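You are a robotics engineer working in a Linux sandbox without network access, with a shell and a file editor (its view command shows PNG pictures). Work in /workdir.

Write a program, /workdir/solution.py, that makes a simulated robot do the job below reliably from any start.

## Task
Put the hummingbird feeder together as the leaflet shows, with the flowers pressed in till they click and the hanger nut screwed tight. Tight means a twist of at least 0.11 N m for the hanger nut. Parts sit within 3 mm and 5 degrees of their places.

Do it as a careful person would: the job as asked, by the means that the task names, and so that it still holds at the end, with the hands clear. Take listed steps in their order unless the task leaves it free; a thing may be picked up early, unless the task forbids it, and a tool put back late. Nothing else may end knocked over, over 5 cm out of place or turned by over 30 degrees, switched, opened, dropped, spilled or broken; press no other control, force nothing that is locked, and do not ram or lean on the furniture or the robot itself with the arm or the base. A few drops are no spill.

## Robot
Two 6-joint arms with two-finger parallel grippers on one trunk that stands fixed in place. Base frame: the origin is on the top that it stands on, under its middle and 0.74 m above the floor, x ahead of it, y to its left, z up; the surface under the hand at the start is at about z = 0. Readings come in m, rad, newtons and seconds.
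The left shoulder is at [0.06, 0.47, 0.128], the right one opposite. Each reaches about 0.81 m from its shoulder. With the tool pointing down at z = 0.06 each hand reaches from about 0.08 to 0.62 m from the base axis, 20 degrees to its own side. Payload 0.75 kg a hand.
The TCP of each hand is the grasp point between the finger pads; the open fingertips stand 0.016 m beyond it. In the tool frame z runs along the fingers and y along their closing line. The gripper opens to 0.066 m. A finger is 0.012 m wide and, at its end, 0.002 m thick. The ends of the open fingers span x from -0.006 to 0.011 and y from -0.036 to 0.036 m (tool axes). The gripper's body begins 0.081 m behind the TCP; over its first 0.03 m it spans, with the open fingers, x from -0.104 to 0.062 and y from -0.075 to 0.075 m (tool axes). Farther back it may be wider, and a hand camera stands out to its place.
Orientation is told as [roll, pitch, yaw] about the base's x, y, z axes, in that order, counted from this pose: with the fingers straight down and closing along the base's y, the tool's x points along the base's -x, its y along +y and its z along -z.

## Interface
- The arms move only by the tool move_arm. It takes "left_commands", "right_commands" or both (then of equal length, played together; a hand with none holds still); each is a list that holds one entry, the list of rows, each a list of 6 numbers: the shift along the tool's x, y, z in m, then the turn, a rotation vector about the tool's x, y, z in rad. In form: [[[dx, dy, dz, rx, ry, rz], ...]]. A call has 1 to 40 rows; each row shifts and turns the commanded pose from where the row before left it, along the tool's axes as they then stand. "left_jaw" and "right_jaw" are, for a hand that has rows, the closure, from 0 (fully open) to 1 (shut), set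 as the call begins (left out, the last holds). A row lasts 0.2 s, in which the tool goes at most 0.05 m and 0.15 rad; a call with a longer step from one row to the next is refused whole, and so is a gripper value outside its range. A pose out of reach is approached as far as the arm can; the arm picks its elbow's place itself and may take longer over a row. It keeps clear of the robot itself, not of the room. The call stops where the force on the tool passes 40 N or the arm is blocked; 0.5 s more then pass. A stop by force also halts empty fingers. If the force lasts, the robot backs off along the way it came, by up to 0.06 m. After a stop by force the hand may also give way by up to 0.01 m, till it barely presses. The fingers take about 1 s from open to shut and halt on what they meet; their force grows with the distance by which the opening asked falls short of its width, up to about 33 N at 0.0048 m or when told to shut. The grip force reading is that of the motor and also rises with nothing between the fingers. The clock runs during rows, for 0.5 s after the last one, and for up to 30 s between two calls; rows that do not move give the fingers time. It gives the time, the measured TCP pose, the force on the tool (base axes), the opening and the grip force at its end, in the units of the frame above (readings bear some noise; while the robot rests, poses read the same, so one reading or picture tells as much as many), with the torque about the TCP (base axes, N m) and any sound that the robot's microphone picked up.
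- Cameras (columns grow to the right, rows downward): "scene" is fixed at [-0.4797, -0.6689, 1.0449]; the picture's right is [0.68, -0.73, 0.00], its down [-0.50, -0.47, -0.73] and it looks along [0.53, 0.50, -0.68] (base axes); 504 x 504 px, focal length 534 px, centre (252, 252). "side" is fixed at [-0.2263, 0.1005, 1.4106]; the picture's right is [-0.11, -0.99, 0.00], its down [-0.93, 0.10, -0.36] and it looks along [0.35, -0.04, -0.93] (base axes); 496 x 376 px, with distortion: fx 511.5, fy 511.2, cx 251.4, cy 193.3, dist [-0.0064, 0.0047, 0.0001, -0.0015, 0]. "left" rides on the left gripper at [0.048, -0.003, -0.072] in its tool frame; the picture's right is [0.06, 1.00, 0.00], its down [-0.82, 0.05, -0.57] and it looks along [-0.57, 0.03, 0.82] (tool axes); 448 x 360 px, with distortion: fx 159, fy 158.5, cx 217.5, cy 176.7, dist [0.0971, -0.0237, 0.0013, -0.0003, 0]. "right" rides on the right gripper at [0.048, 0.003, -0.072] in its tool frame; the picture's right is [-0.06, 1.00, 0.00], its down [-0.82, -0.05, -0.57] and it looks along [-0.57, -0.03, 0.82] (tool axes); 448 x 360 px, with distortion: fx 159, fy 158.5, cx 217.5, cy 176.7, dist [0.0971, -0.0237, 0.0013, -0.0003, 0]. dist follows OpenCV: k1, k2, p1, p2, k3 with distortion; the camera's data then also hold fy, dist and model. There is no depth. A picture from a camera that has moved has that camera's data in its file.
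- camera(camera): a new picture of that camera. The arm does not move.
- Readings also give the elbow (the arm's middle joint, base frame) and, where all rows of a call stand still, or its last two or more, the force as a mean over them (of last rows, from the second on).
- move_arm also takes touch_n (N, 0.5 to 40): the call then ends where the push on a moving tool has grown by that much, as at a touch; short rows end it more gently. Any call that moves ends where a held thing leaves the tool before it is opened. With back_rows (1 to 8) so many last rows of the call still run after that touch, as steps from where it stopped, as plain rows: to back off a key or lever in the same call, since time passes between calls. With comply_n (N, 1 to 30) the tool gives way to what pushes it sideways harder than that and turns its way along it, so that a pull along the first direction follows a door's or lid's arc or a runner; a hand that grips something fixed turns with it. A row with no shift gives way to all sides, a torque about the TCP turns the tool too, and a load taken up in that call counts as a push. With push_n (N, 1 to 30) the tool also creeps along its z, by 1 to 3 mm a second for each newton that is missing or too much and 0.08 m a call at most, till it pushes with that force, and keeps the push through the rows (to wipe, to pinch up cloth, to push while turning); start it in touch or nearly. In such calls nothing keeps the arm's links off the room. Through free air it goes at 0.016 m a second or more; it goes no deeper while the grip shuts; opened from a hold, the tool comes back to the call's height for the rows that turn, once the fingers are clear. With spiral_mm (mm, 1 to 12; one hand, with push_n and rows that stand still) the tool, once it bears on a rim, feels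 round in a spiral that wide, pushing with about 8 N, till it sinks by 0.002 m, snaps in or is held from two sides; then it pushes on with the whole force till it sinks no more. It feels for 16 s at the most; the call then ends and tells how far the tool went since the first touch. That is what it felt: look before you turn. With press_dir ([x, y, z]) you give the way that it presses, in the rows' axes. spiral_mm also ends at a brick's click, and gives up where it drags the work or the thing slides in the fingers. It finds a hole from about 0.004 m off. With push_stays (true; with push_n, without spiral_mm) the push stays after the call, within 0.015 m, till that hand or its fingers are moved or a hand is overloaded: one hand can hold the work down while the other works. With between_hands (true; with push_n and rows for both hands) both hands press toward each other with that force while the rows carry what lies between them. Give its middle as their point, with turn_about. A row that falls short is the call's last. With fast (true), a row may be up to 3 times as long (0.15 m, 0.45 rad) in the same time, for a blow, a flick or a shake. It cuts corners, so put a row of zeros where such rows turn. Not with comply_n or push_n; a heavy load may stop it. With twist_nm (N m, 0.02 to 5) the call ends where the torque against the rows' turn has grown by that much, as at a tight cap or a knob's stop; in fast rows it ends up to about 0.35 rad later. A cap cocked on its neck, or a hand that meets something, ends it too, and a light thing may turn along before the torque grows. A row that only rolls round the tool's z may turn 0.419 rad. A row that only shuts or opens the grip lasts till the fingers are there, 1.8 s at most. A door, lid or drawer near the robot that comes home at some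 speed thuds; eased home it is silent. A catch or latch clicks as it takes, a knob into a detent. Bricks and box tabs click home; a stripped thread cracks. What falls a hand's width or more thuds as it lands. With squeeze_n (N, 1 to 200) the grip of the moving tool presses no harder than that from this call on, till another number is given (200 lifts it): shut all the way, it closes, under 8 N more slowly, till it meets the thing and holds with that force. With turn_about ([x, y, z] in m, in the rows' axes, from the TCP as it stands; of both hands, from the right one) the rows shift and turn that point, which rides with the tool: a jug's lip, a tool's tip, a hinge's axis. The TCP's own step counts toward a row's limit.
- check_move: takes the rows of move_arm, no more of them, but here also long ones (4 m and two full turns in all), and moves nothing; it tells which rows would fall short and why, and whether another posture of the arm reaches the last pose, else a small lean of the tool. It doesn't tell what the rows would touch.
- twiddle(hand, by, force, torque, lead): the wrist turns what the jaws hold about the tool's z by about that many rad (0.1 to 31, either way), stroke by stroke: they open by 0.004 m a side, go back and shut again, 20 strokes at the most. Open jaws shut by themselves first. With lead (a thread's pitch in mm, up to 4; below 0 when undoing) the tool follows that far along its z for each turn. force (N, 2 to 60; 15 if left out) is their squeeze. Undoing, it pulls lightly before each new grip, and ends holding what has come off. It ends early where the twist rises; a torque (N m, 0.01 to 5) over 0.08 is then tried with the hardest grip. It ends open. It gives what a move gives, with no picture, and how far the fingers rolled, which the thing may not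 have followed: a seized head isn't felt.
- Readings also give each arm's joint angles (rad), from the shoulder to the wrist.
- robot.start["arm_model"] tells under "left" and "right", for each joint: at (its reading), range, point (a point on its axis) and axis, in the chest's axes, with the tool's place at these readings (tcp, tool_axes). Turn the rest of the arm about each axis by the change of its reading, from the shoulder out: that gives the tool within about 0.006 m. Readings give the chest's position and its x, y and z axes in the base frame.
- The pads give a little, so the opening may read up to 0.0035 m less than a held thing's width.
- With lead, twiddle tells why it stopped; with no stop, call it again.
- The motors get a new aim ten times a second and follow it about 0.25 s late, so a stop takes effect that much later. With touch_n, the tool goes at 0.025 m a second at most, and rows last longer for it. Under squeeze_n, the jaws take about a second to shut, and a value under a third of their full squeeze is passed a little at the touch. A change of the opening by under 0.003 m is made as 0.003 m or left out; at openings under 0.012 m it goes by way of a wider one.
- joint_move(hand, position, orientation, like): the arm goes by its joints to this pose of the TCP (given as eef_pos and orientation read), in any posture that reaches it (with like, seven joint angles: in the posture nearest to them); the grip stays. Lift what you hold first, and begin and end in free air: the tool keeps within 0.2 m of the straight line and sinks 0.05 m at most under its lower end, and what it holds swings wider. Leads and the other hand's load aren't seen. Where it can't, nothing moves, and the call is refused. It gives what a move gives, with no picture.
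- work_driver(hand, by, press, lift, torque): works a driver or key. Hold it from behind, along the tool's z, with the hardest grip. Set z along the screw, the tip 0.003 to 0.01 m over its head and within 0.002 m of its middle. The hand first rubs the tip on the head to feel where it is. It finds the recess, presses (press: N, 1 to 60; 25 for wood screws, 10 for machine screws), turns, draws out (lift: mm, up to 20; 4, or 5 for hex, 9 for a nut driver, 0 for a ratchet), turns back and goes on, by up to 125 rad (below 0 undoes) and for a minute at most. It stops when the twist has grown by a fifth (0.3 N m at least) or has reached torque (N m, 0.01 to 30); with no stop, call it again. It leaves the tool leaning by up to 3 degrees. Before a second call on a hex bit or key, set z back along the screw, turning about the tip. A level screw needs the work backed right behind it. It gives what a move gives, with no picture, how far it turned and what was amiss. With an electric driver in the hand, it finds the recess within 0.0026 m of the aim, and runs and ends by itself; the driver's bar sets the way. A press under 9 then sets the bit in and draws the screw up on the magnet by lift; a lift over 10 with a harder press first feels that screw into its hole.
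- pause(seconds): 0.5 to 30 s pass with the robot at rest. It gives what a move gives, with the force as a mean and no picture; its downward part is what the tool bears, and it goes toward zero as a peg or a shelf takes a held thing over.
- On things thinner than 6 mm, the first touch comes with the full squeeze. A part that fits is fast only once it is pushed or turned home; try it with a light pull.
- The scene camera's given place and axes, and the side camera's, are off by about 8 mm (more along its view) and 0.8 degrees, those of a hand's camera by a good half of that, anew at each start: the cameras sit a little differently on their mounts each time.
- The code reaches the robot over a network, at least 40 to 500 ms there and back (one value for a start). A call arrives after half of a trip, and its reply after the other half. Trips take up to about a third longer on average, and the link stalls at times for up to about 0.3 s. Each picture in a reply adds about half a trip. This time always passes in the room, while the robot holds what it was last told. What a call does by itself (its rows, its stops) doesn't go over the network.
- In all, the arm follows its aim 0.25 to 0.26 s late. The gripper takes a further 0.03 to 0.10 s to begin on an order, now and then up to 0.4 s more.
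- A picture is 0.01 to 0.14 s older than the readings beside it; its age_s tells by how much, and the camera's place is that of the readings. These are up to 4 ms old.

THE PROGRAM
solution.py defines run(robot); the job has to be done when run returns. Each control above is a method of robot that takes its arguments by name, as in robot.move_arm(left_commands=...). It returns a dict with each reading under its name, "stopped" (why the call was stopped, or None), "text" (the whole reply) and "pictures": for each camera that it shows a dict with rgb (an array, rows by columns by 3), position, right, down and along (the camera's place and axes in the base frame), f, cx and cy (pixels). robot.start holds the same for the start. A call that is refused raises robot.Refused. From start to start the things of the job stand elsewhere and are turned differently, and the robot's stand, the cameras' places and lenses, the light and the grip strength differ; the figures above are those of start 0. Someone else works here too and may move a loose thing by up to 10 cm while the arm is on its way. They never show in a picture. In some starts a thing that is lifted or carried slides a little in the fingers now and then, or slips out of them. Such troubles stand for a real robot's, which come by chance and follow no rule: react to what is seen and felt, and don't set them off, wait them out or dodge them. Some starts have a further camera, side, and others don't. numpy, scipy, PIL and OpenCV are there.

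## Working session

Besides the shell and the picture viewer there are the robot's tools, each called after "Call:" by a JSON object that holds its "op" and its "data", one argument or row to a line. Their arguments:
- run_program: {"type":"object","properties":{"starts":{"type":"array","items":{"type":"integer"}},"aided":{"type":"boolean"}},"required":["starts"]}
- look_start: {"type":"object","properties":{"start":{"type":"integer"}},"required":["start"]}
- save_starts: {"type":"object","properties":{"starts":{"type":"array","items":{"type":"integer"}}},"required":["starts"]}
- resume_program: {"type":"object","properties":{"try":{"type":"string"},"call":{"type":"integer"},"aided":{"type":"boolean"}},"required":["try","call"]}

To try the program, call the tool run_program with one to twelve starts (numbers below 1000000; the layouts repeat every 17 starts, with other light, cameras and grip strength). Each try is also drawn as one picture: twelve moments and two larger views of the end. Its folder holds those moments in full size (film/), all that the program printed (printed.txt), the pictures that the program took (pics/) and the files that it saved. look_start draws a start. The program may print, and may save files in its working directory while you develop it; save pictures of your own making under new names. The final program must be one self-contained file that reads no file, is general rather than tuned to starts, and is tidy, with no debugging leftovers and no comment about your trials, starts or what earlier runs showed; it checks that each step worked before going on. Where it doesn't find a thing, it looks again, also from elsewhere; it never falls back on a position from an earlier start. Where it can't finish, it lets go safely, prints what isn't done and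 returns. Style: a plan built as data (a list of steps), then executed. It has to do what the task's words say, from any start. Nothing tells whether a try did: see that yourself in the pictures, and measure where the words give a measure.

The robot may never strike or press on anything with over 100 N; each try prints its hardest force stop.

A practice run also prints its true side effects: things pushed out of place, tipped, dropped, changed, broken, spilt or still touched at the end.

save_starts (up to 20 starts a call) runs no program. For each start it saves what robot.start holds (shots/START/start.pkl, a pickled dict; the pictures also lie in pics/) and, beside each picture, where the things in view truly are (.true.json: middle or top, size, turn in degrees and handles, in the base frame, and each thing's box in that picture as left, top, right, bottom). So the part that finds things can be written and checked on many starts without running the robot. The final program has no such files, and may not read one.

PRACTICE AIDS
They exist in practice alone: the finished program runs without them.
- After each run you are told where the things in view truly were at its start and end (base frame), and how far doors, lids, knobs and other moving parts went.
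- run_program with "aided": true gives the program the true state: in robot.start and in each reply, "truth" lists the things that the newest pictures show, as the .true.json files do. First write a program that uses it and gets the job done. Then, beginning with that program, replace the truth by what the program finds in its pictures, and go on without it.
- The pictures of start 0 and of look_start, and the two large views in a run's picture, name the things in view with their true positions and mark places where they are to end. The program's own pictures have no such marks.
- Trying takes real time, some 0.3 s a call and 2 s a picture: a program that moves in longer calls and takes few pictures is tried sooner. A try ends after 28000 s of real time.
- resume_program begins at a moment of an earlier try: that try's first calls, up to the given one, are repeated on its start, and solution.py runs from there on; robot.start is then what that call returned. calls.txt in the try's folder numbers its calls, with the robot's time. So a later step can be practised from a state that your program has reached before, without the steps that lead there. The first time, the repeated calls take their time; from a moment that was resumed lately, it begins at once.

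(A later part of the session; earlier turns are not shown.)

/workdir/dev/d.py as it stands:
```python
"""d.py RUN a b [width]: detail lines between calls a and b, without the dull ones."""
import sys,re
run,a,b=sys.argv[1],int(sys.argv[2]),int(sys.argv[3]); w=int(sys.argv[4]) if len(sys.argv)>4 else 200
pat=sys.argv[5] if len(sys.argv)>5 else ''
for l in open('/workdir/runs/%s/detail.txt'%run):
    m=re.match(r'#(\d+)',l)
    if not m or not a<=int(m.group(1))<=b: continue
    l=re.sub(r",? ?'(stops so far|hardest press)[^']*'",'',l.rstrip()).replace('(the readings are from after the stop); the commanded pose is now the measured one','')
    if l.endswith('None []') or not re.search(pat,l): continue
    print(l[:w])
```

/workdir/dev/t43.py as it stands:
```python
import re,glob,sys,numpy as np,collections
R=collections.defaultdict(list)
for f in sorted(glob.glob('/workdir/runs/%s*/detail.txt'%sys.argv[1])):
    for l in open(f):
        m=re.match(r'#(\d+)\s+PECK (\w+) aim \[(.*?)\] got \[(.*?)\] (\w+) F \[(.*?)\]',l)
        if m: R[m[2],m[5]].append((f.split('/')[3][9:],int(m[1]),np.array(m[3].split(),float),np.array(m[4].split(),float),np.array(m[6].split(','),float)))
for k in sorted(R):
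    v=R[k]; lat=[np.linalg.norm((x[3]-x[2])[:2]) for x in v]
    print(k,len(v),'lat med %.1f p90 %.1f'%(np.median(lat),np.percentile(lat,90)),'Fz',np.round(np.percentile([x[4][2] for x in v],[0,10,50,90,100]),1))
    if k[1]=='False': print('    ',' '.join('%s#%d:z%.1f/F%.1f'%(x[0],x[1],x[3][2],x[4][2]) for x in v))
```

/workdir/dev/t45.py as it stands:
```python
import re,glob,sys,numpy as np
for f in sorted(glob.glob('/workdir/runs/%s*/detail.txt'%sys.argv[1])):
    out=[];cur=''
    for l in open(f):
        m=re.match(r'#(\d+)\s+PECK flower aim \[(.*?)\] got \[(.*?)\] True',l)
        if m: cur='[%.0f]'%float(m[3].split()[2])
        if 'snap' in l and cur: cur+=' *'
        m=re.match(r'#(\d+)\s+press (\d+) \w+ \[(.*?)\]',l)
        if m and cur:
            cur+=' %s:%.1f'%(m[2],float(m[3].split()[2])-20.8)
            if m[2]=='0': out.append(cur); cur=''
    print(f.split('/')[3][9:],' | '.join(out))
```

Call:
{"op": "run_program", "data": {
  "starts": [37,38,39,40,41,42,43,44,45,46,47,48],
  "aided": true
}}

```text
start 37: the program ran to its end; ended at 1090 s after 725 calls; force stops 0; side effects: none; picture: runs/031_start37/film.png
truly, at the start (base frame, m): feeder basin middle [0.394, -0.065, 0.097], turned -75.0 degrees; feeder cover middle [0.167, 0.26, 0.014], turned -112.0 degrees; nectar tube middle [0.344, 0.299, 0.043], turned -81.0 degrees; tube stopper middle [0.355, 0.139, 0.009], turned 0.0 degrees; rain shade middle [0.53, -0.296, 0.021], turned -103.0 degrees; ant moat middle [0.063, -0.231, 0.011], turned 80.0 degrees; feeding flower middle [0.31, -0.394, 0.013], turned 168.0 degrees; feeding flower middle [0.321, -0.524, 0.013], turned -73.0 degrees; feeding flower middle [0.47, -0.444, 0.013], turned -168.0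 degrees; feeding flower middle [0.205, -0.186, 0.013], turned 91.0 degrees; feeding flower middle [0.342, -0.327, 0.013], turned -167.0 degrees; hanger nut middle [0.412, -0.507, 0.014], turned -11.0 degrees; flower rack middle [0.26, -0.285, 0.011], turned -90.0 degrees; leaflet middle [0.651, 0.09, 0.133], turned -87.0 degrees
truly, at the end (base frame, m): feeder basin middle [0.392, -0.139, 0.097], turned 68.0 degrees; feeder cover middle [0.391, -0.14, 0.032], turned 138.0 degrees; nectar tube middle [0.39, -0.14, 0.073], turned -82.0 degrees; tube stopper middle [0.391, -0.14, 0.117], turned 38.0 degrees; rain shade middle [0.391, -0.14, 0.139], turned -93.0 degrees; ant moat middle [0.391, -0.14, 0.171], turned 21.0 degrees; feeding flower middle [0.438, -0.131, 0.033], turned -142.0 degrees; feeding flower middle [0.347, -0.121, 0.033], turned 35.0 degrees; feeding flower middle [0.359, -0.176, 0.033], turned -13.0 degrees; feeding flower middle [0.396, -0.093, 0.033], turned 180.0 degrees; feeding flower middle [0.415, -0.182, 0.033], turned 146.0 degrees; hanger nut middle [0.392, -0.14, 0.2], turned 98.0 degrees; flower rack middle [0.26, -0.285, 0.011], turned -90.0 degrees
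The feeder is put together.

start 38: the program ran to its end; ended at 1044 s after 714 calls; force stops 0; side effects: none; picture: runs/031_start38/film.png
truly, at the start (base frame, m): feeder basin middle [0.267, 0.026, 0.097], turned -89.0 degrees; feeder cover middle [0.205, 0.286, 0.014], turned 9.0 degrees; nectar tube middle [0.226, 0.453, 0.043], turned 165.0 degrees; tube stopper middle [0.344, 0.294, 0.009], turned -90.0 degrees; rain shade middle [0.557, -0.24, 0.021], turned -175.0 degrees; ant moat middle [0.435, -0.453, 0.011], turned 94.0 degrees; feeding flower middle [0.111, -0.286, 0.013], turned -57.0 degrees; feeding flower middle [0.136, -0.054, 0.013], turned 146.0 degrees; feeding flower middle [0.257, -0.14, 0.013], turned 54.0 degrees; feeding flower middle [0.196, -0.452, 0.013], turned -114.0 degrees; feeding flower middle [0.397, -0.14, 0.013], turned -94.0 degrees; hanger nut middle [0.303, -0.382, 0.014], turned -46.0 degrees; flower rack middle [0.287, -0.223, 0.011], turned -99.0 degrees; leaflet middle [0.539, 0.147, 0.133], turned -88.0 degrees
truly, at the end (base frame, m): feeder basin middle [0.261, 0.031, 0.097], turned -161.0 degrees; feeder cover middle [0.261, 0.031, 0.032], turned 55.0 degrees; nectar tube middle [0.261, 0.031, 0.073], turned 164.0 degrees; tube stopper middle [0.261, 0.032, 0.117], turned 43.0 degrees; rain shade middle [0.261, 0.031, 0.139], turned -154.0 degrees; ant moat middle [0.261, 0.032, 0.171], turned -82.0 degrees; feeding flower middle [0.275, 0.077, 0.033], turned 12.0 degrees; feeding flower middle [0.309, 0.032, 0.033], turned 84.0 degrees; feeding flower middle [0.222, 0.058, 0.033], turned 24.0 degrees; feeding flower middle [0.277, -0.014, 0.033], turned -177.0 degrees; feeding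 flower middle [0.223, 0.002, 0.033], turned -32.0 degrees; hanger nut middle [0.261, 0.032, 0.2], turned -132.0 degrees; flower rack middle [0.287, -0.223, 0.011], turned -99.0 degrees
The feeder is put together.

start 39: the program ran to its end; ended at 1125 s after 729 calls; force stops 0; side effects: none; picture: runs/031_start39/film.png
truly, at the start (base frame, m): feeder basin middle [0.333, 0.029, 0.097], turned -98.0 degrees; feeder cover middle [0.197, 0.243, 0.014], turned 79.0 degrees; nectar tube middle [0.203, 0.453, 0.043], turned -178.0 degrees; tube stopper middle [0.345, 0.458, 0.009], turned -86.0 degrees; rain shade middle [0.496, -0.204, 0.021], turned 88.0 degrees; ant moat middle [0.343, -0.364, 0.011], turned -7.0 degrees; feeding flower middle [0.171, -0.364, 0.013], turned 55.0 degrees; feeding flower middle [0.183, -0.001, 0.013], turned 47.0 degrees; feeding flower middle [0.203, -0.225, 0.013], turned 35.0 degrees; feeding flower middle [0.193, -0.126, 0.013], turned 19.0 degrees; feeding flower middle [0.312, -0.218, 0.013], turned 41.0 degrees; hanger nut middle [0.247, -0.4, 0.014], turned 144.0 degrees; flower rack middle [0.26, -0.185, 0.011], turned -90.0 degrees; leaflet middle [0.619, 0.239, 0.133], turned -83.0 degrees
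truly, at the end (base frame, m): feeder basin middle [0.313, 0.051, 0.097], turned 73.0 degrees; feeder cover middle [0.312, 0.048, 0.032], turned -72.0 degrees; nectar tube middle [0.312, 0.048, 0.073], turned -145.0 degrees; tube stopper middle [0.313, 0.049, 0.117], turned 26.0 degrees; rain shade middle [0.312, 0.05, 0.139], turned 77.0 degrees; ant moat middle [0.312, 0.05, 0.171], turned -171.0 degrees; feeding flower middle [0.267, 0.063, 0.033], turned -154.0 degrees; feeding flower middle [0.284, 0.01, 0.033], turned -140.0 degrees; feeding flower middle [0.34, 0.009, 0.033], turned -19.0 degrees; feeding flower middle [0.358, 0.063, 0.033], turned -41.0 degrees; feeding flower middle [0.313, 0.096, 0.033], turned 127.0 degrees; hanger nut middle [0.312, 0.05, 0.2], turned 179.0 degrees
The feeder is put together.

start 40: the program ran to its end; ended at 1140 s after 719 calls; force stops 0; side effects: none; picture: runs/031_start40/film.png
truly, at the start (base frame, m): feeder basin middle [0.251, -0.03, 0.097], turned -86.0 degrees; feeder cover middle [0.215, 0.181, 0.014], turned -88.0 degrees; nectar tube middle [0.045, 0.14, 0.043], turned 150.0 degrees; tube stopper middle [0.129, 0.339, 0.009], turned -43.0 degrees; rain shade middle [0.439, -0.259, 0.021], turned -99.0 degrees; ant moat middle [0.408, -0.395, 0.011], turned 24.0 degrees; feeding flower middle [0.119, -0.065, 0.013], turned -6.0 degrees; feeding flower middle [0.301, -0.405, 0.013], turned -70.0 degrees; feeding flower middle [0.066, -0.206, 0.013], turned 16.0 degrees; feeding flower middle [0.071, -0.318, 0.013], turned -64.0 degrees; feeding flower middle [0.308, -0.48, 0.013], turned 123.0 degrees; hanger nut middle [0.001, -0.305, 0.014], turned -3.0 degrees; leaflet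 middle [0.496, 0.145, 0.133], turned -91.0 degrees; flower rack middle [0.16, -0.235, 0.011], turned -90.0 degrees
truly, at the end (base frame, m): feeder basin middle [0.25, -0.031, 0.097], turned -90.0 degrees; feeder cover middle [0.251, -0.031, 0.032], turned -90.0 degrees; nectar tube middle [0.251, -0.03, 0.073], turned -178.0 degrees; tube stopper middle [0.251, -0.03, 0.117], turned 52.0 degrees; rain shade middle [0.25, -0.03, 0.139], turned -96.0 degrees; ant moat middle [0.25, -0.031, 0.171], turned 68.0 degrees; feeding flower middle [0.266, 0.015, 0.033], turned 23.0 degrees; feeding flower middle [0.212, -0.002, 0.033], turned 36.0 degrees; feeding flower middle [0.212, -0.058, 0.033], turned 72.0 degrees; feeding flower middle [0.265, -0.076, 0.033], turned 144.0 degrees; feeding flower middle [0.299, -0.031, 0.033], turned 72.0 degrees; hanger nut middle [0.25, -0.03, 0.2], turned -70.0 degrees; flower rack middle [0.16, -0.235, 0.011], turned -90.0 degrees
#464 Setback: the right arm has no free way
The feeder is put together.

start 41: the program ran to its end; ended at 1281 s after 794 calls; force stops 0; side effects: none; picture: runs/031_start41/film.png
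truly, at the start (base frame, m): feeder basin middle [0.37, 0.02, 0.097], turned -95.0 degrees; feeder cover middle [0.439, 0.382, 0.014], turned -1.0 degrees; nectar tube middle [0.398, 0.229, 0.043], turned -170.0 degrees; tube stopper middle [0.269, 0.39, 0.009], turned -156.0 degrees; rain shade middle [0.457, -0.182, 0.021], turned 89.0 degrees; ant moat middle [0.275, -0.33, 0.011], turned 90.0 degrees; feeding flower middle [0.12, -0.224, 0.013], turned 36.0 degrees; feeding flower middle [0.269, -0.254, 0.013], turned -105.0 degrees; feeding flower middle [0.217, -0.392, 0.013], turned -69.0 degrees; feeding flower middle [0.207, -0.002, 0.013], turned -2.0 degrees; feeding flower middle [0.454, -0.316, 0.013], turned 66.0 degrees; hanger nut middle [0.346, -0.449, 0.014], turned -56.0 degrees; flower rack middle [0.202, -0.173, 0.011], turned -75.0 degrees; leaflet middle [0.644, 0.142, 0.133], turned -88.0 degrees
truly, at the end (base frame, m): feeder basin middle [0.361, 0.096, 0.097], turned 171.0 degrees; feeder cover middle [0.363, 0.097, 0.032], turned -43.0 degrees; nectar tube middle [0.363, 0.096, 0.073], turned 146.0 degrees; tube stopper middle [0.362, 0.097, 0.117], turned 85.0 degrees; rain shade middle [0.362, 0.096, 0.139], turned 161.0 degrees; ant moat middle [0.362, 0.097, 0.171], turned 124.0 degrees; feeding flower middle [0.406, 0.076, 0.033], turned 72.0 degrees; feeding flower middle [0.316, 0.087, 0.033], turned 73.0 degrees; feeding flower middle [0.395, 0.132, 0.033], turned -85.0 degrees; feeding flower middle [0.339, 0.139, 0.033], turned -169.0 degrees; hanger nut middle [0.362, 0.096, 0.2], turned 163.0 degrees
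#66 Setback: the left arm was stopped on its way
#405 Setback: the stopper wasn't gripped
The feeder is put together.

start 42: the program ran to its end; ended at 1189 s after 761 calls; force stops 0; side effects: none; picture: runs/031_start42/film.png
truly, at the start (base frame, m): feeder basin middle [0.355, 0.059, 0.097], turned -90.0 degrees; feeder cover middle [0.251, 0.307, 0.014], turned -93.0 degrees; nectar tube middle [0.106, 0.314, 0.043], turned 65.0 degrees; tube stopper middle [0.448, 0.207, 0.009], turned -124.0 degrees; rain shade middle [0.512, -0.173, 0.021], turned -118.0 degrees; ant moat middle [0.473, -0.359, 0.011], turned 119.0 degrees; feeding flower middle [0.194, 0.053, 0.013], turned -4.0 degrees; feeding flower middle [0.481, 0.11, 0.013], turned 12.0 degrees; feeding flower middle [0.327, -0.165, 0.013], turned 76.0 degrees; feeding flower middle [0.219, -0.289, 0.013], turned 108.0 degrees; feeding flower middle [0.175, -0.175, 0.013], turned -100.0 degrees; hanger nut middle [0.303, -0.351, 0.014], turned -141.0 degrees; flower rack middle [0.207, -0.122, 0.011], turned -70.0 degrees; leaflet middle [0.64, 0.293, 0.133], turned -89.0 degrees
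truly, at the end (base frame, m): feeder basin middle [0.344, 0.066, 0.097], turned -29.0 degrees; feeder cover middle [0.344, 0.067, 0.032], turned -27.0 degrees; nectar tube middle [0.344, 0.067, 0.073], turned 154.0 degrees; tube stopper middle [0.343, 0.067, 0.117], turned -160.0 degrees; rain shade middle [0.343, 0.067, 0.139], turned -118.0 degrees; ant moat middle [0.343, 0.067, 0.171], turned -112.0 degrees; feeding flower middle [0.352, 0.02, 0.033], turned -136.0 degrees; feeding flower middle [0.31, 0.101, 0.033], turned 51.0 degrees; feeding flower middle [0.366, 0.11, 0.033], turned -5.0 degrees; feeding flower middle [0.302, 0.045, 0.033], turned -9.0 degrees; feeding flower middle [0.392, 0.06, 0.033], turned 52.0 degrees; hanger nut middle [0.343, 0.067, 0.2], turned -18.0 degrees
The feeder is put together.

start 43: the program ran to its end; ended at 1016 s after 721 calls; force stops 0; side effects: none; picture: runs/031_start43/film.png
truly, at the start (base frame, m): feeder basin middle [0.376, 0.133, 0.097], turned -90.0 degrees; feeder cover middle [0.228, 0.368, 0.014], turned 97.0 degrees; nectar tube middle [0.314, 0.544, 0.043], turned 180.0 degrees; tube stopper middle [0.363, 0.353, 0.009], turned -120.0 degrees; rain shade middle [0.53, -0.181, 0.021], turned -76.0 degrees; ant moat middle [0.507, -0.013, 0.011], turned -151.0 degrees; feeding flower middle [0.161, 0.04, 0.013], turned -85.0 degrees; feeding flower middle [0.261, -0.27, 0.013], turned -178.0 degrees; feeding flower middle [0.434, -0.028, 0.013], turned 174.0 degrees; feeding flower middle [0.153, -0.241, 0.013], turned 106.0 degrees; feeding flower middle [0.224, 0.093, 0.013], turned 57.0 degrees; hanger nut middle [0.429, -0.347, 0.014], turned -44.0 degrees;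 flower rack middle [0.227, -0.123, 0.011], turned -102.0 degrees; leaflet middle [0.657, 0.338, 0.133], turned -89.0 degrees
truly, at the end (base frame, m): feeder basin middle [0.372, 0.129, 0.097], turned -26.0 degrees; feeder cover middle [0.37, 0.129, 0.032], turned -173.0 degrees; nectar tube middle [0.37, 0.129, 0.073], turned 100.0 degrees; tube stopper middle [0.37, 0.129, 0.117], turned 160.0 degrees; rain shade middle [0.371, 0.129, 0.139], turned -88.0 degrees; ant moat middle [0.37, 0.13, 0.171], turned -93.0 degrees; feeding flower middle [0.394, 0.17, 0.033], turned 37.0 degrees; feeding flower middle [0.417, 0.119, 0.033], turned -117.0 degrees; feeding flower middle [0.375, 0.081, 0.033], turned -69.0 degrees; feeding flower middle [0.326, 0.109, 0.033], turned -70.0 degrees; feeding flower middle [0.337, 0.164, 0.033], turned 130.0 degrees; hanger nut middle [0.371, 0.129, 0.201], turned -166.0 degrees
The feeder is put together.

start 44: the program ran to its end; ended at 1208 s after 772 calls; force stops 0; side effects: none; picture: runs/031_start44/film.png
truly, at the start (base frame, m): feeder basin middle [0.351, 0.037, 0.097], turned -99.0 degrees; feeder cover middle [0.224, 0.286, 0.014], turned -3.0 degrees; nectar tube middle [0.475, 0.333, 0.043], turned 176.0 degrees; tube stopper middle [0.325, 0.453, 0.009], turned 12.0 degrees; rain shade middle [0.392, -0.18, 0.021], turned 95.0 degrees; ant moat middle [0.168, -0.344, 0.011], turned 53.0 degrees; feeding flower middle [0.177, 0.173, 0.013], turned 7.0 degrees; feeding flower middle [0.201, -0.414, 0.013], turned 99.0 degrees; feeding flower middle [0.209, -0.074, 0.013], turned -24.0 degrees; feeding flower middle [0.27, -0.421, 0.013], turned 92.0 degrees; feeding flower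 middle [0.511, -0.109, 0.013], turned -74.0 degrees; hanger nut middle [0.096, -0.282, 0.014], turned 108.0 degrees; flower rack middle [0.26, -0.185, 0.011], turned -90.0 degrees; leaflet middle [0.63, 0.159, 0.133], turned -92.0 degrees
truly, at the end (base frame, m): feeder basin middle [0.341, 0.08, 0.097], turned 110.0 degrees; feeder cover middle [0.341, 0.081, 0.032], turned -36.0 degrees; nectar tube middle [0.341, 0.081, 0.073], turned 129.0 degrees; tube stopper middle [0.341, 0.08, 0.117], turned 118.0 degrees; rain shade middle [0.341, 0.08, 0.139], turned 83.0 degrees; ant moat middle [0.342, 0.08, 0.171], turned -175.0 degrees; feeding flower middle [0.369, 0.119, 0.033], turned 139.0 degrees; feeding flower middle [0.341, 0.033, 0.033], turned 18.0 degrees; feeding flower middle [0.312, 0.119, 0.033], turned 125.0 degrees; feeding flower middle [0.386, 0.066, 0.033], turned 126.0 degrees; feeding flower middle [0.295, 0.066, 0.033], turned -137.0 degrees; hanger nut middle [0.341, 0.079, 0.201], turned 71.0 degrees
The feeder is put together.

start 45: the program ran to its end; ended at 1180 s after 771 calls; force stops 0; side effects: none; picture: runs/031_start45/film.png
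truly, at the start (base frame, m): feeder basin middle [0.38, 0.022, 0.097], turned -97.0 degrees; feeder cover middle [0.17, 0.227, 0.014], turned -75.0 degrees; nectar tube middle [0.37, 0.271, 0.043], turned 50.0 degrees; tube stopper middle [0.328, 0.41, 0.009], turned 77.0 degrees; rain shade middle [0.562, -0.252, 0.021], turned 12.0 degrees; ant moat middle [0.364, -0.324, 0.011], turned -164.0 degrees; feeding flower middle [0.225, 0.063, 0.013], turned -82.0 degrees; feeding flower middle [0.349, -0.201, 0.013], turned -49.0 degrees; feeding flower middle [0.187, -0.171, 0.013], turned 50.0 degrees; feeding flower middle [0.307, -0.451, 0.013], turned -21.0 degrees; feeding flower middle [0.17, -0.269, 0.009], turned -9.0 degrees; hanger nut middle [0.067, -0.282, 0.014], turned -93.0 degrees; flower rack middle [0.253, -0.206, 0.011], turned -89.0 degrees; leaflet middle [0.624, 0.231, 0.133], turned -86.0 degrees
truly, at the end (base frame, m): feeder basin middle [0.334, 0.1, 0.097], turned 62.0 degrees; feeder cover middle [0.334, 0.098, 0.032], turned 133.0 degrees; nectar tube middle [0.334, 0.097, 0.073], turned 8.0 degrees; tube stopper middle [0.333, 0.098, 0.117], turned -93.0 degrees; rain shade middle [0.334, 0.099, 0.139], turned 13.0 degrees; ant moat middle [0.334, 0.098, 0.171], turned -11.0 degrees; feeding flower middle [0.299, 0.065, 0.033], turned 89.0 degrees; feeding flower middle [0.344, 0.145, 0.033], turned 116.0 degrees; feeding flower middle [0.382, 0.103, 0.033], turned 42.0 degrees; feeding flower middle [0.292, 0.121, 0.033], turned -138.0 degrees; feeding flower middle [0.354, 0.054, 0.033], turned -66.0 degrees; hanger nut middle [0.334, 0.099, 0.2], turned 125.0 degrees
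The feeder is put together.

start 46: the program ran to its end; ended at 1335 s after 915 calls; force stops 0; side effects: none; picture: runs/031_start46/film.png
truly, at the start (base frame, m): feeder basin middle [0.4, 0.06, 0.097], turned -104.0 degrees; feeder cover middle [0.197, 0.31, 0.014], turned -155.0 degrees; nectar tube middle [0.224, 0.071, 0.043], turned 76.0 degrees; tube stopper middle [0.363, 0.341, 0.009], turned 127.0 degrees; rain shade middle [0.415, -0.204, 0.021], turned -41.0 degrees; ant moat middle [0.313, -0.451, 0.011], turned -22.0 degrees; feeding flower middle [0.244, 0.164, 0.013], turned -105.0 degrees; feeding flower middle [0.207, -0.016, 0.013], turned 67.0 degrees; feeding flower middle [0.241, -0.43, 0.013], turned -53.0 degrees; feeding flower middle [0.467, -0.358, 0.013], turned 51.0 degrees; feeding flower middle [0.325, -0.383, 0.013], turned -2.0 degrees; hanger nut middle [0.179, -0.204, 0.014], turned 167.0 degrees; flower rack middle [0.26, -0.185, 0.011], turned -90.0 degrees; leaflet middle [0.637, 0.261, 0.133], turned -89.0 degrees
truly, at the end (base frame, m): feeder basin middle [0.405, 0.13, 0.097], turned -40.0 degrees; feeder cover middle [0.405, 0.13, 0.032], turned -41.0 degrees; nectar tube middle [0.406, 0.13, 0.073], turned 118.0 degrees; tube stopper middle [0.405, 0.131, 0.117], turned 152.0 degrees; rain shade middle [0.405, 0.131, 0.139], turned -57.0 degrees; ant moat middle [0.405, 0.13, 0.171], turned 164.0 degrees; feeding flower middle [0.38, 0.171, 0.033], turned -35.0 degrees; feeding flower middle [0.401, 0.082, 0.033], turned -23.0 degrees; feeding flower middle [0.449, 0.111, 0.033], turned -140.0 degrees; feeding flower middle [0.437, 0.166, 0.033], turned 117.0 degrees; hanger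 nut middle [0.404, 0.131, 0.2], turned 151.0 degrees
#415 Setback: the flower doesn't go in
The feeder is put together.

start 47: the program ran to its end; ended at 1153 s after 780 calls; force stops 0; side effects: none; picture: runs/031_start47/film.png
truly, at the start (base frame, m): feeder basin middle [0.336, -0.05, 0.097], turned -88.0 degrees; feeder cover middle [0.241, 0.206, 0.014], turned -178.0 degrees; nectar tube middle [0.371, 0.099, 0.043], turned -129.0 degrees; tube stopper middle [0.328, 0.406, 0.009], turned -105.0 degrees; rain shade middle [0.375, -0.288, 0.021], turned -172.0 degrees; ant moat middle [0.2, -0.508, 0.011], turned 71.0 degrees; feeding flower middle [0.204, -0.391, 0.013], turned -120.0 degrees; feeding flower middle [0.175, 0.014, 0.013], turned -40.0 degrees; feeding flower middle [0.383, -0.463, 0.013], turned -60.0 degrees; feeding flower middle [0.118, -0.357, 0.013], turned 74.0 degrees; feeding flower middle [0.269, -0.45, 0.013], turned -23.0 degrees; hanger nut middle [0.196, -0.088, 0.014], turned 96.0 degrees; leaflet middle [0.56, 0.065, 0.133], turned -89.0 degrees; flower rack middle [0.21, -0.235, 0.011], turned -90.0 degrees
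truly, at the end (base frame, m): feeder basin middle [0.36, -0.099, 0.097], turned -20.0 degrees; feeder cover middle [0.359, -0.1, 0.032], turned -19.0 degrees; nectar tube middle [0.359, -0.1, 0.073], turned -118.0 degrees; tube stopper middle [0.359, -0.099, 0.117], turned 123.0 degrees; rain shade middle [0.359, -0.099, 0.139], turned -174.0 degrees; ant moat middle [0.359, -0.099, 0.171], turned -6.0 degrees; feeding flower middle [0.407, -0.101, 0.033], turned -96.0 degrees; feeding flower middle [0.321, -0.071, 0.033], turned 108.0 degrees; feeding flower middle [0.32, -0.128, 0.033], turned 44.0 degrees; feeding flower middle [0.375, -0.055, 0.033], turned -98.0 degrees; feeding flower middle [0.373, -0.146, 0.033], turned -37.0 degrees; hanger nut middle [0.359, -0.099, 0.2], turned 25.0 degrees; flower rack middle [0.21, -0.235, 0.011], turned -90.0 degrees
#239 Setback: the flower wasn't gripped
The feeder is put together.

start 48: the program ran to its end; ended at 1273 s after 766 calls; force stops 0; side effects: none; picture: runs/031_start48/film.png
truly, at the start (base frame, m): feeder basin middle [0.355, 0.059, 0.097], turned -90.0 degrees; feeder cover middle [0.249, 0.387, 0.014], turned -109.0 degrees; nectar tube middle [0.174, 0.105, 0.043], turned -93.0 degrees; tube stopper middle [0.174, 0.219, 0.009], turned -107.0 degrees; rain shade middle [0.414, -0.165, 0.021], turned -85.0 degrees; ant moat middle [0.443, -0.336, 0.011], turned 32.0 degrees; feeding flower middle [0.164, 0.038, 0.013], turned -19.0 degrees; feeding flower middle [0.483, -0.017, 0.013], turned -157.0 degrees; feeding flower middle [0.27, -0.357, 0.013], turned -131.0 degrees; feeding flower middle [0.367, -0.279, 0.013], turned 13.0 degrees; feeding flower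 middle [0.181, -0.026, 0.013], turned -131.0 degrees; hanger nut middle [0.049, -0.192, 0.014], turned -43.0 degrees; flower rack middle [0.26, -0.135, 0.011], turned -90.0 degrees; leaflet middle [0.601, 0.264, 0.133], turned -102.0 degrees
truly, at the end (base frame, m): feeder basin middle [0.353, 0.095, 0.097], turned 88.0 degrees; feeder cover middle [0.354, 0.094, 0.032], turned 86.0 degrees; nectar tube middle [0.354, 0.094, 0.073], turned -116.0 degrees; tube stopper middle [0.353, 0.094, 0.117], turned -73.0 degrees; rain shade middle [0.353, 0.094, 0.139], turned -83.0 degrees; ant moat middle [0.354, 0.094, 0.171], turned 172.0 degrees; feeding flower middle [0.395, 0.12, 0.033], turned 42.0 degrees; feeding flower middle [0.342, 0.141, 0.033], turned 56.0 degrees; feeding flower middle [0.306, 0.098, 0.033], turned 114.0 degrees; feeding flower middle [0.39, 0.063, 0.033], turned 68.0 degrees; feeding flower middle [0.335, 0.05, 0.033], turned 55.0 degrees; hanger nut middle [0.353, 0.094, 0.2], turned -151.0 degrees
The feeder is put together.
```

```bash
cd /workdir/dev; python3 t43.py 031 | cut -c1-900; python3 t45.py 031; for r in /workdir/runs/031*; do echo $(basename $r) $(grep STROKE $r/detail.txt | wc -l) $(grep STROKE $r/detail.txt | tail -1 | cut -c1-150); done
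```

```text
('cover', 'False') 9 lat med 0.9 p90 1.4 Fz [ 5.   5.2  7.1  9.7 10.1]
     41#97:z169.9/F5.0 45#82:z149.7/F9.6 45#87:z150.2/F7.1 45#92:z149.6/F6.0 46#86:z150.0/F10.1 46#92:z150.5/F8.7 46#100:z149.8/F8.4 46#112:z150.0/F5.2 47#97:z3.9/F5.9
('cover', 'True') 36 lat med 0.9 p90 1.5 Fz [-1.6 -0.5  1.   2.   4.5]
('flower', 'False') 19 lat med 1.2 p90 1.7 Fz [ 4.6  4.8  5.7  9.8 11.5]
     37#164:z11.8/F5.5 43#178:z11.8/F5.1 43#183:z11.7/F6.7 43#309:z11.0/F6.5 43#311:z10.8/F6.5 46#168:z11.3/F7.3 46#328:z9.6/F5.0 46#333:z9.9/F11.5 46#335:z9.7/F4.8 46#347:z9.7/F9.7 46#355:z9.5/F5.8 46#363:z10.0/F4.6 46#373:z9.5/F5.7 46#381:z9.7/F10.2 46#387:z9.8/F4.8 46#398:z10.2/F5.7 46#405:z9.9/F4.6 46#412:z9.9/F6.2 47#299:z10.2/F5.2
('flower', 'True') 60 lat med 0.7 p90 1.5 Fz [0.  0.3 1.1 2.3 3. ]
('moat', 'True') 24 lat med 0.6 p90 1.0 Fz [-2.1  0.2  1.5  2.6  3. ]
('nut', 'False') 12 lat med 1.1 p90 1.7 Fz [ 4.6  4.7  5.2  9.8 12. ]
     37#566:z8.4/F9.0 38#542:z8.0/F5.2 39#579:z8.3/F5.7 40#557:z8.3/F4.6 41#614:z8.4/F5.1 42#581:z9.5/F5.1 43#549:z8.2/F12.0 44#603:z8.2/F4.7 45#611:z8.7/F5.0 46#740:z8.4/F9.9 47#613:z7.8/F5.1 48#593:z8.3/F9.2
('nut', 'True') 12 lat med 0.7 p90 1.1 Fz [-2.6 -0.8  1.5  2.3  2.4]
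('shade', 'True') 24 lat med 0.7 p90 1.5 Fz [-0.8 -0.1  1.   2.   2.6]
('stopper', 'True') 36 lat med 0.7 p90 1.2 Fz [-3.2 -0.4  0.8  2.   3.1]
('tube', 'True') 12 lat med 1.1 p90 2.0 Fz [0.2 0.2 1.  1.4 2.4]
37 [4] * 7:-0.2 0:-0.3 | [5] * 7:-1.0 0:-0.9 | [5] * 0:-1.2 | [4] * 0:-0.7 | [4] * 7:-1.6 0:-1.7
38 [5] * 7:-2.5 0:-2.4 | [6] * 7:0.3 0:0.8 | [5] * 7:-0.9 0:-0.5 | [5] * 7:-2.1 0:-2.2 | [4] * 7:-0.5 0:0.2
39 [3] * 7:-1.2 0:-0.9 | [2] * 7:-1.7 0:-1.4 | [5] * 7:-0.8 0:-0.5 | [4] * 7:0.5 0:0.6 | [2] * 7:-1.9 0:-1.8
40 [5] * 0:-2.6 | [4] * 0:-0.1 | [6] * 7:-1.8 0:-1.7 | [4] * 7:-0.8 0:-0.6 | [2] * 7:-0.5 0:-0.4
41 [3] * 0:-0.4 | [4] * 7:-1.1 0:-1.0 | [4] * 0:-1.1 | [6] * 7:-0.9 0:-0.8 | [4] * 7:-1.4 0:-1.3
42 [4] * 7:-1.5 0:-1.0 | [4] * 7:-2.0 0:-1.7 | [3] * 7:-0.3 0:0.1 | [4] * 7:-0.5 0:-0.2 | [2] 7:0.1 12:-0.2 17:-0.4 0:1.2
43 [5] * 7:-1.3 0:-0.9 | [4] * 7:-0.5 0:-0.2 | [4] * 7:-0.6 0:-0.3 | [5] * 7:0.3 0:0.6 | [2] * 0:-1.1
44 [3] * 0:-0.7 | [3] * 7:-2.7 0:-2.5 | [5] * 7:-0.4 0:-0.3 | [4] * 7:-3.1 0:-2.9 | [6] * 7:-3.2 0:-2.8
45 [5] * 7:-1.1 0:-1.4 | [3] * 7:-4.7 0:-4.4 | [5] * 7:-1.3 0:-1.3 | [4] * 7:-1.2 0:-0.2 | [5] * 0:-2.1
46 [4] * 7:-1.0 0:-1.1 | [4] * 7:0.6 0:0.8 | [4] * 7:-0.7 0:-0.3 | [6] * 7:-1.3 0:-1.1 | [6] * 7:-1.5 0:-1.4
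47 [5] * 7:-1.6 0:-1.3 | [6] * 7:-0.7 0:-0.6 | [6] * 7:-0.5 0:-0.3 | [4] * 7:-3.3 0:-3.2 | [5] * 0:-0.8
48 [5] * 7:-1.6 0:-1.4 | [5] * 7:-3.3 0:-3.1 | [5] * 7:-1.0 0:-0.6 | [4] * 7:-3.1 0:-2.7 | [5] * 7:-1.8 0:-0.8
031_start37 8 #711 STROKE 99 121 200 129 269 268 nut@basin p[ -0.4 0.1 182.7] tilt 0.3 az -147 spin 6.0 sup 0.93/1.00 TRUE [392, -140, 200] foot 0.182 tilt 0 [68.
031_start38 8 #701 STROKE 183 95 137 70 250 263 nut@basin p[ -0.6 -0.3 182.4] tilt 0.4 az 94 spin 6.0 sup 0.91/1.00 TRUE [261, 32, 200] foot 0.182 tilt 0 [-161.0]
031_start39 8 #716 STROKE 107 210 109 52 89 300 264 nut@basin p[ -0.2 0. 182.4] tilt 0.3 az 119 spin -6.0 sup 0.96/1.00 TRUE [312, 50, 201] foot 0.182 tilt 0 [73
031_start40 8 #705 STROKE 99 98 90 70 251 241 nut@basin p[ -0.1 -0.3 182.6] tilt 0.3 az -147 spin -6.0 sup 0.93/1.00 TRUE [250, -30, 200] foot 0.182 tilt 0 [-90.0]
031_start41 8 #781 STROKE 59 80 141 118 173 160 149 243 214 144 86 330 351 nut@basin p[ 0.3 0. 182.1] tilt 0.3 az 116 spin -30.0 sup 0.92/1.00 TRUE [362, 96, 20
031_start42 8 #748 STROKE 82 126 55 169 87 97 134 350 254 nut@basin p[ -0.1 0. 182. ] tilt 0.3 az 88 spin -6.0 sup 0.98/1.00 TRUE [343, 67, 200] foot 0.182 tilt
031_start43 8 #708 STROKE 142 83 137 122 208 320 400 nut@basin p[ -0.3 -0. 182.2] tilt 0.2 az 123 spin 18.0 sup 0.88/1.00 TRUE [371, 129, 201] foot 0.182 tilt 0 [
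031_start44 8 #759 STROKE 204 202 203 259 143 399 nut@basin p[ 0. 0.1 182. ] tilt 0.4 az 107 spin -30.0 sup 0.92/1.00 TRUE [341, 79, 201] foot 0.182 tilt 0 [110
031_start45 8 #757 STROKE 86 88 85 131 186 57 128 111 52 233 323 367 nut@basin p[ -0. -0.2 182.1] tilt 0.2 az 110 spin 6.0 sup 0.93/1.00 TRUE [334, 99, 200] foot
031_start46 8 #902 STROKE 77 86 72 82 178 114 382 200 421 nut@basin p[ 0.2 -0. 182.3] tilt 0.4 az 139 spin -30.0 sup 0.85/1.00 TRUE [404, 131, 200] foot 0.182 ti
031_start47 8 #766 STROKE 100 121 211 111 180 200 200 221 251 231 nut@basin p[ 0. -0. 182.1] tilt 0.1 az -122 spin 18.0 sup 0.92/1.00 TRUE [359, -99, 200] foot
031_start48 8 #753 STROKE 111 109 125 122 109 269 259 nut@basin p[ 0.1 -0. 182.2] tilt 0.4 az 138 spin -30.0 sup 0.96/1.00 TRUE [353, 94, 201] foot 0.182 tilt 0
```

```bash
cd /workdir/dev; python3 d.py 031_start41 55 80 330; echo; python3 d.py 031_start41 390 415 230; echo; python3 d.py 031_start40 450 490 230; echo;  python3 d.py 031_start47 225 255 230
```

```text
#56 SURVEY basin [-1.9 -6.9  0. ] tilt 0/0 n28; cover [ 8.5 -8.9 -0.6] tilt 0/0 n12; shade [ -6.9 -10.5  -0.9] tilt 0/0 n15; stopper [ 8.6 -3.3 -0.4] tilt 0/0 n12; moat [-11.9  -5.9  -0. ] tilt 0/0 n11; tube [ 5.  -8.2 -0.3] tilt 0/0 n8; nut [-15.   -8.1   0.8] tilt 88/90 n8; flower [-2.6 -2.7 -0.5] tilt 0/0 n13; flower [-9.3 -5
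#56 STEP find the parts True t 125.2 real 105 cpu 13
#59 look left w66.1 co0.97 st0.82 MISS
#59 APPROACH cover@table p[447.7 373.   -0.1] tilt 0.0 az -161 spin 15.6 sup 0.97/0.90 TRUE [439, 382, 14] foot 0.0 tilt 0 left pitch 42 final True q [ 0.18  0.42  1.76 -0.63  1.34 -0.82]
#65 look left w56.3 co0.85 st0.90 tu0.72 MISS  cover@left p[-10.4   0.9  28. ] tilt 0.4 az -97 spin 31.1 sup 0.85/0.72 TRUE [437, 381, 54] foot 0.039 tilt 0
#66   t=149.6 move_arm stopped in row 8 (left hand): the held thing left the tool; the commanded pose is now the measured one ['stopped in row 8 (left hand): the held thing left the tool; the commanded pose is now the measured one']
#66 SETBACK the left arm was stopped on its way ['<lambda>', 'stack', 'bring', 'carry', 'sight', 'travel']
#72 look left w66.1 co0.99 st0.93 MISS
#75 look left w66.1 co0.96 st1.00 tu0.56 MISS
#75 APPROACH cover@table p[428.8 320.   -0. ] tilt 0.0 az -165 spin -6.4 sup 0.96/0.90 TRUE [421, 328, 14] foot 0.0 tilt 0 left pitch 42 final True q [ 0.07  0.14  2.19 -0.9   0.93 -1.02]

#393 look left w62.3 ba0.83 co0.86 sh1.00 tu1.00 fl0.98 fl0.89 fl0.76 MISS
#393 LEFT tube@basin p[ 0.   0.5 31.6] tilt 0.6 az -132 spin 29.7 sup 1.00/0.78 TRUE [367, 24, 74] foot 0.031 tilt 0
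#393 STEP put the tube into the collar True t 686.8 real 73 cpu 3
#396 look left w66.1 st0.93 MISS
#396 APPROACH stopper@table p[277.7 386.9   0.2] tilt 0.0 az 48 spin 8.0 sup 0.93/1.00 TRUE [269, 390, 9] foot 0.0 tilt 0 left pitch 42 final True q [-0.44  0.35  1.91  0.08  1.59  0.09]
#405 look left w66.1 st1.00 MISS
#405 SETBACK the stopper wasn't gripped ['<lambda>', 'stack', 'bring', 'grip']
#409 look left w66.1 st0.89 MISS
#409 APPROACH stopper@table p[202.3 327.1  -0. ] tilt 0.0 az -84 spin 24.9 sup 0.89/1.00 TRUE [195, 329, 9] foot 0.0 tilt 0 left pitch 42 final True q [-1.04  0.28  2.04  0.19  1.53  0.21]
#415 look left w52.8 st0.95 MISS  stopper@left p[-5.2  0.4 18.8] tilt 0.3 az 175 spin 13.6 sup 0.95/0.84 TRUE [195, 328, 54] foot 0.046 tilt 0

#454 look right w55.9 sh1.00 mo0.98 MISS
#454 LEFT moat@basin p[  0.4   0.1 161.1] tilt 0.4 az -69 spin 18.1 sup 0.98/0.93 TRUE [252, -29, 171] foot 0.16 tilt 0
#454 STEP put the ant moat on True t 722.3 real 69 cpu 2
#458 look right w50.0 nu0.91 MISS
#458 APPROACH nut@table p[ -18.9 -302.9   14.2] tilt 89.3 az -2 spin 14.8 sup 0.91/1.00 TRUE [1, -305, 14] foot 0.0 tilt 90 right pitch 37 final False q [ 2.48  0.03  2.32 -0.37  1.36 -0.38]
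#464 look right w27.0 nu0.91 MISS  nut@right p[-9.3 -0.8  6.6] tilt 88.9 az -2 spin 15.9 sup 0.91/0.64 TRUE [-1, -302, 61] foot 0.047 tilt 90
#464 SETBACK the right arm has no free way ['screw', 'bring', 'carry', 'travel']
#466 look right w27.0 nu0.87 MISS  nut@right p[-10.8  -0.7   9.2] tilt 88.3 az -2 spin 16.4 sup 0.87/0.59 TRUE [-2, -301, 62] foot 0.048 tilt 91
#470 look right w27.0 ba0.72 nu0.96 MISS  nut@right p[-11.5  -0.7  10.6] tilt 88.0 az 108 spin 16.8 sup 0.96/0.54 TRUE [302, -179, 63] foot 0.049 tilt 91
#479 look right w40.1 nu0.74 MISS
#479 PUT nut@table p[ 307.7 -198.9   13.8] tilt 90.4 az 108 spin -17.1 sup 0.74/1.00 TRUE [302, -183, 14] foot -0.003 tilt 90
#483 look right w50.2 nu0.89 MISS
#483 APPROACH nut@table p[ 307.7 -199.    14.1] tilt 90.3 az 108 spin -17.5 sup 0.89/1.00 TRUE [302, -183, 14] foot -0.003 tilt 90 right pitch -6 final False q [ 0.92  0.23  1.84 -0.11  1.16  2.28]

#228 look left w47.5 nu0.89 MISS fl,fl
#228 APPROACH flower@table p[158.5 110.   24.9] tilt 176.3 az 154 spin 20.7 sup None TRUE [162, 102, 13] foot -0.004 tilt 90 left pitch 42 final False q [-1.77  0.11  2.33  1.08  0.82  1.07]
#239 look left w37.8 nu0.78 fl0.73 MISS fl
#239 SETBACK the flower wasn't gripped ['plant', 'bring', 'grip']
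#244 look right w47.5 mo0.89 fl1.00 MISS fl
#244 APPROACH flower@table p[ 266.3 -453.5   -0. ] tilt 0.2 az -157 spin -23.5 sup 1.00/1.00 TRUE [269, -450, 13] foot 0.0 tilt 0 right pitch 18 final True q [-0.2  -0.17  2.35  0.25  1.18  0.74]
#250 look right w24.6 sh0.98 mo0.86 fl0.95 MISS fl flower@right p[-3.5  0.7 31.7] tilt 0.4 az -127 spin -0.6 sup 0.95/0.83 TRUE [272, -450, 58] foot 0.046 tilt 0
#255 look right w24.6 ba0.90 co0.82 sh0.59 nu0.87 fl0.92 fl0.92 fl0.61 fl0.96 MISS  flower@right p[-3.1  0.6 31.1] tilt 0.2 az 96 spin -1.0 sup 0.96/0.91 TRUE [297, -52, 117] foot 0.104 tilt 1
```

```bash
cd /workdir/dev; for s in 47 40 44 38 48; do echo == $s; grep STROKE /workdir/runs/031_start$s/detail.txt | sed -E 's/nut@basin.*TRUE/ TRUE/' | cut -c1-200; done; grep -il "crack" /workdir/runs/03*/calls.txt /workdir/runs/03*/detail.txt; ls /workdir/runs/031_start47 | grep -v jpg; cat rec.py
```

```text
== 47
#637 STROKE 81 72 69 50  TRUE [359, -96, 206] foot 0.187 tilt 0 [-17.0]
#649 STROKE 71 100 50 70  TRUE [359, -97, 205] foot 0.186 tilt 0 [-18.0]
#661 STROKE 50 60 48 77  TRUE [359, -97, 204] foot 0.185 tilt 0 [-18.0]
#674 STROKE 70 91 109 79  TRUE [359, -96, 203] foot 0.184 tilt 0 [-18.0]
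#693 STROKE 80 40 70 30 51 90 70 60 59 59 69 90  TRUE [359, -97, 202] foot 0.183 tilt 0 [-18.0]
#721 STROKE 70 91 71 50 60 60 120 99 79 120 80 50 80 90 70 70 99 39 69 90  TRUE [359, -97, 201] foot 0.183 tilt 0 [-19.0]
#749 STROKE 60 49 60 80 60 80 60 49 79 79 69 89 40 99 129 50 60 51 70 80  TRUE [359, -97, 201] foot 0.182 tilt 0 [-19.0]
#766 STROKE 100 121 211 111 180 200 200 221 251 231  TRUE [359, -99, 200] foot 0.182 tilt 0 [-20.0]
== 40
#581 STROKE 92 88 98 81  TRUE [251, -29, 206] foot 0.187 tilt 0 [-87.0]
#596 STROKE 79 20 60 39  TRUE [251, -29, 205] foot 0.186 tilt 0 [-87.0]
#608 STROKE 80 72 30 82  TRUE [251, -29, 204] foot 0.185 tilt 0 [-87.0]
#619 STROKE 69 59 78 69  TRUE [251, -30, 203] foot 0.184 tilt 0 [-88.0]
#632 STROKE 69 99 67 60  TRUE [251, -30, 202] foot 0.184 tilt 0 [-89.0]
#663 STROKE 48 68 80 70 48 70 81 51 82 32 92 82 101 81 71 28 32 52 73 103  TRUE [251, -30, 201] foot 0.183 tilt 0 [-89.0]
#691 STROKE 109 88 78 59 26 106 47 40 83 51 61 107 52 56 101 62 68 139 56 108 43  TRUE [251, -31, 201] foot 0.182 tilt 0 [-89.0]
#705 STROKE 99 98 90 70 251 241  TRUE [250, -30, 200] foot 0.182 tilt 0 [-90.0]
== 44
#625 STROKE 74 82 77 101  TRUE [343, 80, 206] foot 0.187 tilt 0 [118.0]
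#638 STROKE 78 95 109 103  TRUE [343, 80, 205] foot 0.186 tilt 0 [118.0]
#649 STROKE 119 40 101 55  TRUE [343, 80, 204] foot 0.185 tilt 0 [118.0]
#664 STROKE 101 86 49 98  TRUE [342, 81, 203] foot 0.184 tilt 0 [118.0]
#684 STROKE 69 67 110 98 69 96 52 82 124 79 83 137  TRUE [341, 80, 202] foot 0.184 tilt 0 [118.0]
#712 STROKE 73 93 61 57 59 89 74 71 96 89 83 106 94 100 88 97 74 68 79 132  TRUE [341, 79, 201] foot 0.183 tilt 0 [118.0]
#742 STROKE 103 100 66 57 99 96 41 101 76 63 114 93 75 70 48 107 114 104 135 367  TRUE [341, 79, 200] foot 0.182 tilt 0 [116.0]
#759 STROKE 204 202 203 259 143 399  TRUE [341, 79, 201] foot 0.182 tilt 0 [110.0]
== 38
#565 STROKE 1 43 73 64  TRUE [263, 31, 206] foot 0.187 tilt 0 [-161.0]
#579 STROKE 61 62 45 83  TRUE [263, 31, 205] foot 0.186 tilt 0 [-161.0]
#592 STROKE 78 51 47 42  TRUE [263, 31, 204] foot 0.185 tilt 0 [-161.0]
#604 STROKE 99 95 106 51  TRUE [263, 31, 203] foot 0.184 tilt 0 [-161.0]
#623 STROKE 46 76 85 58 65 83 33 75  TRUE [263, 32, 202] foot 0.183 tilt 0 [-161.0]
#656 STROKE 66 120 135 77 74 134 80 51 86 79 72 75 70 71 98 65 83 71 75 88 82 70  TRUE [262, 32, 201] foot 0.183 tilt 0 [-160.0]
#687 STROKE 58 98 87 59 77 74 70 61 133 73 98 73 72 70 81 64 56 111 80 256  TRUE [262, 31, 201] foot 0.182 tilt 0 [-161.0]
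#701 STROKE 183 95 137 70 250 263  TRUE [261, 32, 200] foot 0.182 tilt 0 [-161.0]
== 48
#617 STROKE 93 104 78 43  TRUE [353, 91, 206] foot 0.187 tilt 0 [86.0]
#630 STROKE 57 103 68 80  TRUE [352, 91, 205] foot 0.186 tilt 0 [86.0]
#645 STROKE 78 52 72 64  TRUE [352, 91, 204] foot 0.185 tilt 0 [86.0]
#660 STROKE 87 47 82 69  TRUE [353, 92, 203] foot 0.184 tilt 0 [86.0]
#678 STROKE 74 78 92 69 30 99 82 87  TRUE [353, 93, 202] foot 0.184 tilt 0 [86.0]
#705 STROKE 111 60 54 57 83 29 108 46 70 92 70 50 100 57 112 57 68 99 64 63  TRUE [352, 93, 201] foot 0.183 tilt 0 [86.0]
#736 STROKE 62 91 57 17 61 108 86 52 79 122 116 95 63 105 81 87 48 102 58 91  TRUE [353, 94, 201] foot 0.182 tilt 0 [88.0]
#753 STROKE 111 109 125 122 109 269 259  TRUE [353, 94, 201] foot 0.182 tilt 0 [88.0]
calls.txt
cp_00.bin
cp_01.bin
cp_02.bin
cp_03.bin
cp_04.bin
cp_05.bin
cp_06.bin
cp_07.bin
cp_08.bin
cp_09.bin
cp_10.bin
cp_11.bin
cp_12.bin
cp_13.bin
detail.txt
film
film.png
log.pkl
pics
printed.txt
solution.py
import pickle, time, traceback, base64, zlib, io
np.set_printoptions(precision=4, suppress=True, linewidth=220)
class Recorder:
    def __init__(s, robot):
        s.robot, s.start, s.Refused, s.n = robot, robot.start, robot.Refused, 0
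        s.file = None if type(robot).__name__ == 'Replay' else open('log.pkl', 'wb'); s.log(('start', {}, robot.start)); s.truth = robot.start.get('truth'); s.last = robot.start
    def log(s, item):
        if s.file: pickle.dump(item, s.file); s.file.flush()
    def __getattr__(s, name):
        def call(**kw):
            try: r = getattr(s.robot, name)(**kw)
            except s.Refused as e:
                print('REFUSED', name, e); s.log((name, kw, str(e))); raise
            s.n += 1; s.log((name, kw, r))
            s.truth = r.get('truth')
            if name != 'camera': s.last = r
            odd = [l for l in r['text'].splitlines() if not l.startswith(('stops so', 'time', 'left_', 'right_', 'chest', 'left joints allow', 'right joints allow'))]
            if name != 'camera' and (odd or r['stopped']): note('  t=%s %s %s %s' % (r.get('time'), name, r['stopped'], odd))
            return r
        return call
class Pk(pickle.Pickler):
    def persistent_id(s, o):
        if isinstance(o, Shape): return next(k for k, v in SHAPES.items() if v is o)
        if isinstance(o, (Match, Picture)): return 'none'
        if isinstance(o, Recorder): return 'robot'
        if isinstance(o, np.ndarray) and o.size > 20000: return 'none'
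        if isinstance(o, type) and o.__name__ in ('World','Rig','Thing','Lens','Fixture','Arm','Job','Grasp'): return 'class:' + o.__name__
def freeze(state):
    f = io.BytesIO(); Pk(f).dump(state); return zlib.compress(f.getvalue())
def thaw(blob, robot):
    u = pickle.Unpickler(io.BytesIO(zlib.decompress(blob)))
    u.persistent_load = lambda k: None if k == 'none' else robot if k == 'robot' else globals()[k[6:]] if k.startswith('class:') else SHAPES[k]
    state = u.load()
    for rig in state.world.rigs.values(): rig.lens.grid = rig.lens.rays(np.dstack(np.meshgrid(*(np.arange(0, n, 4) for n in rig.lens.size))))
    return state
def checkpoint(robot, state, name):
    print('CHECKPOINT', name, 'call', robot.n, 't', robot.last.get('time'))
    if robot.file: open('cp_%s.bin' % name, 'wb').write(freeze(state))
```

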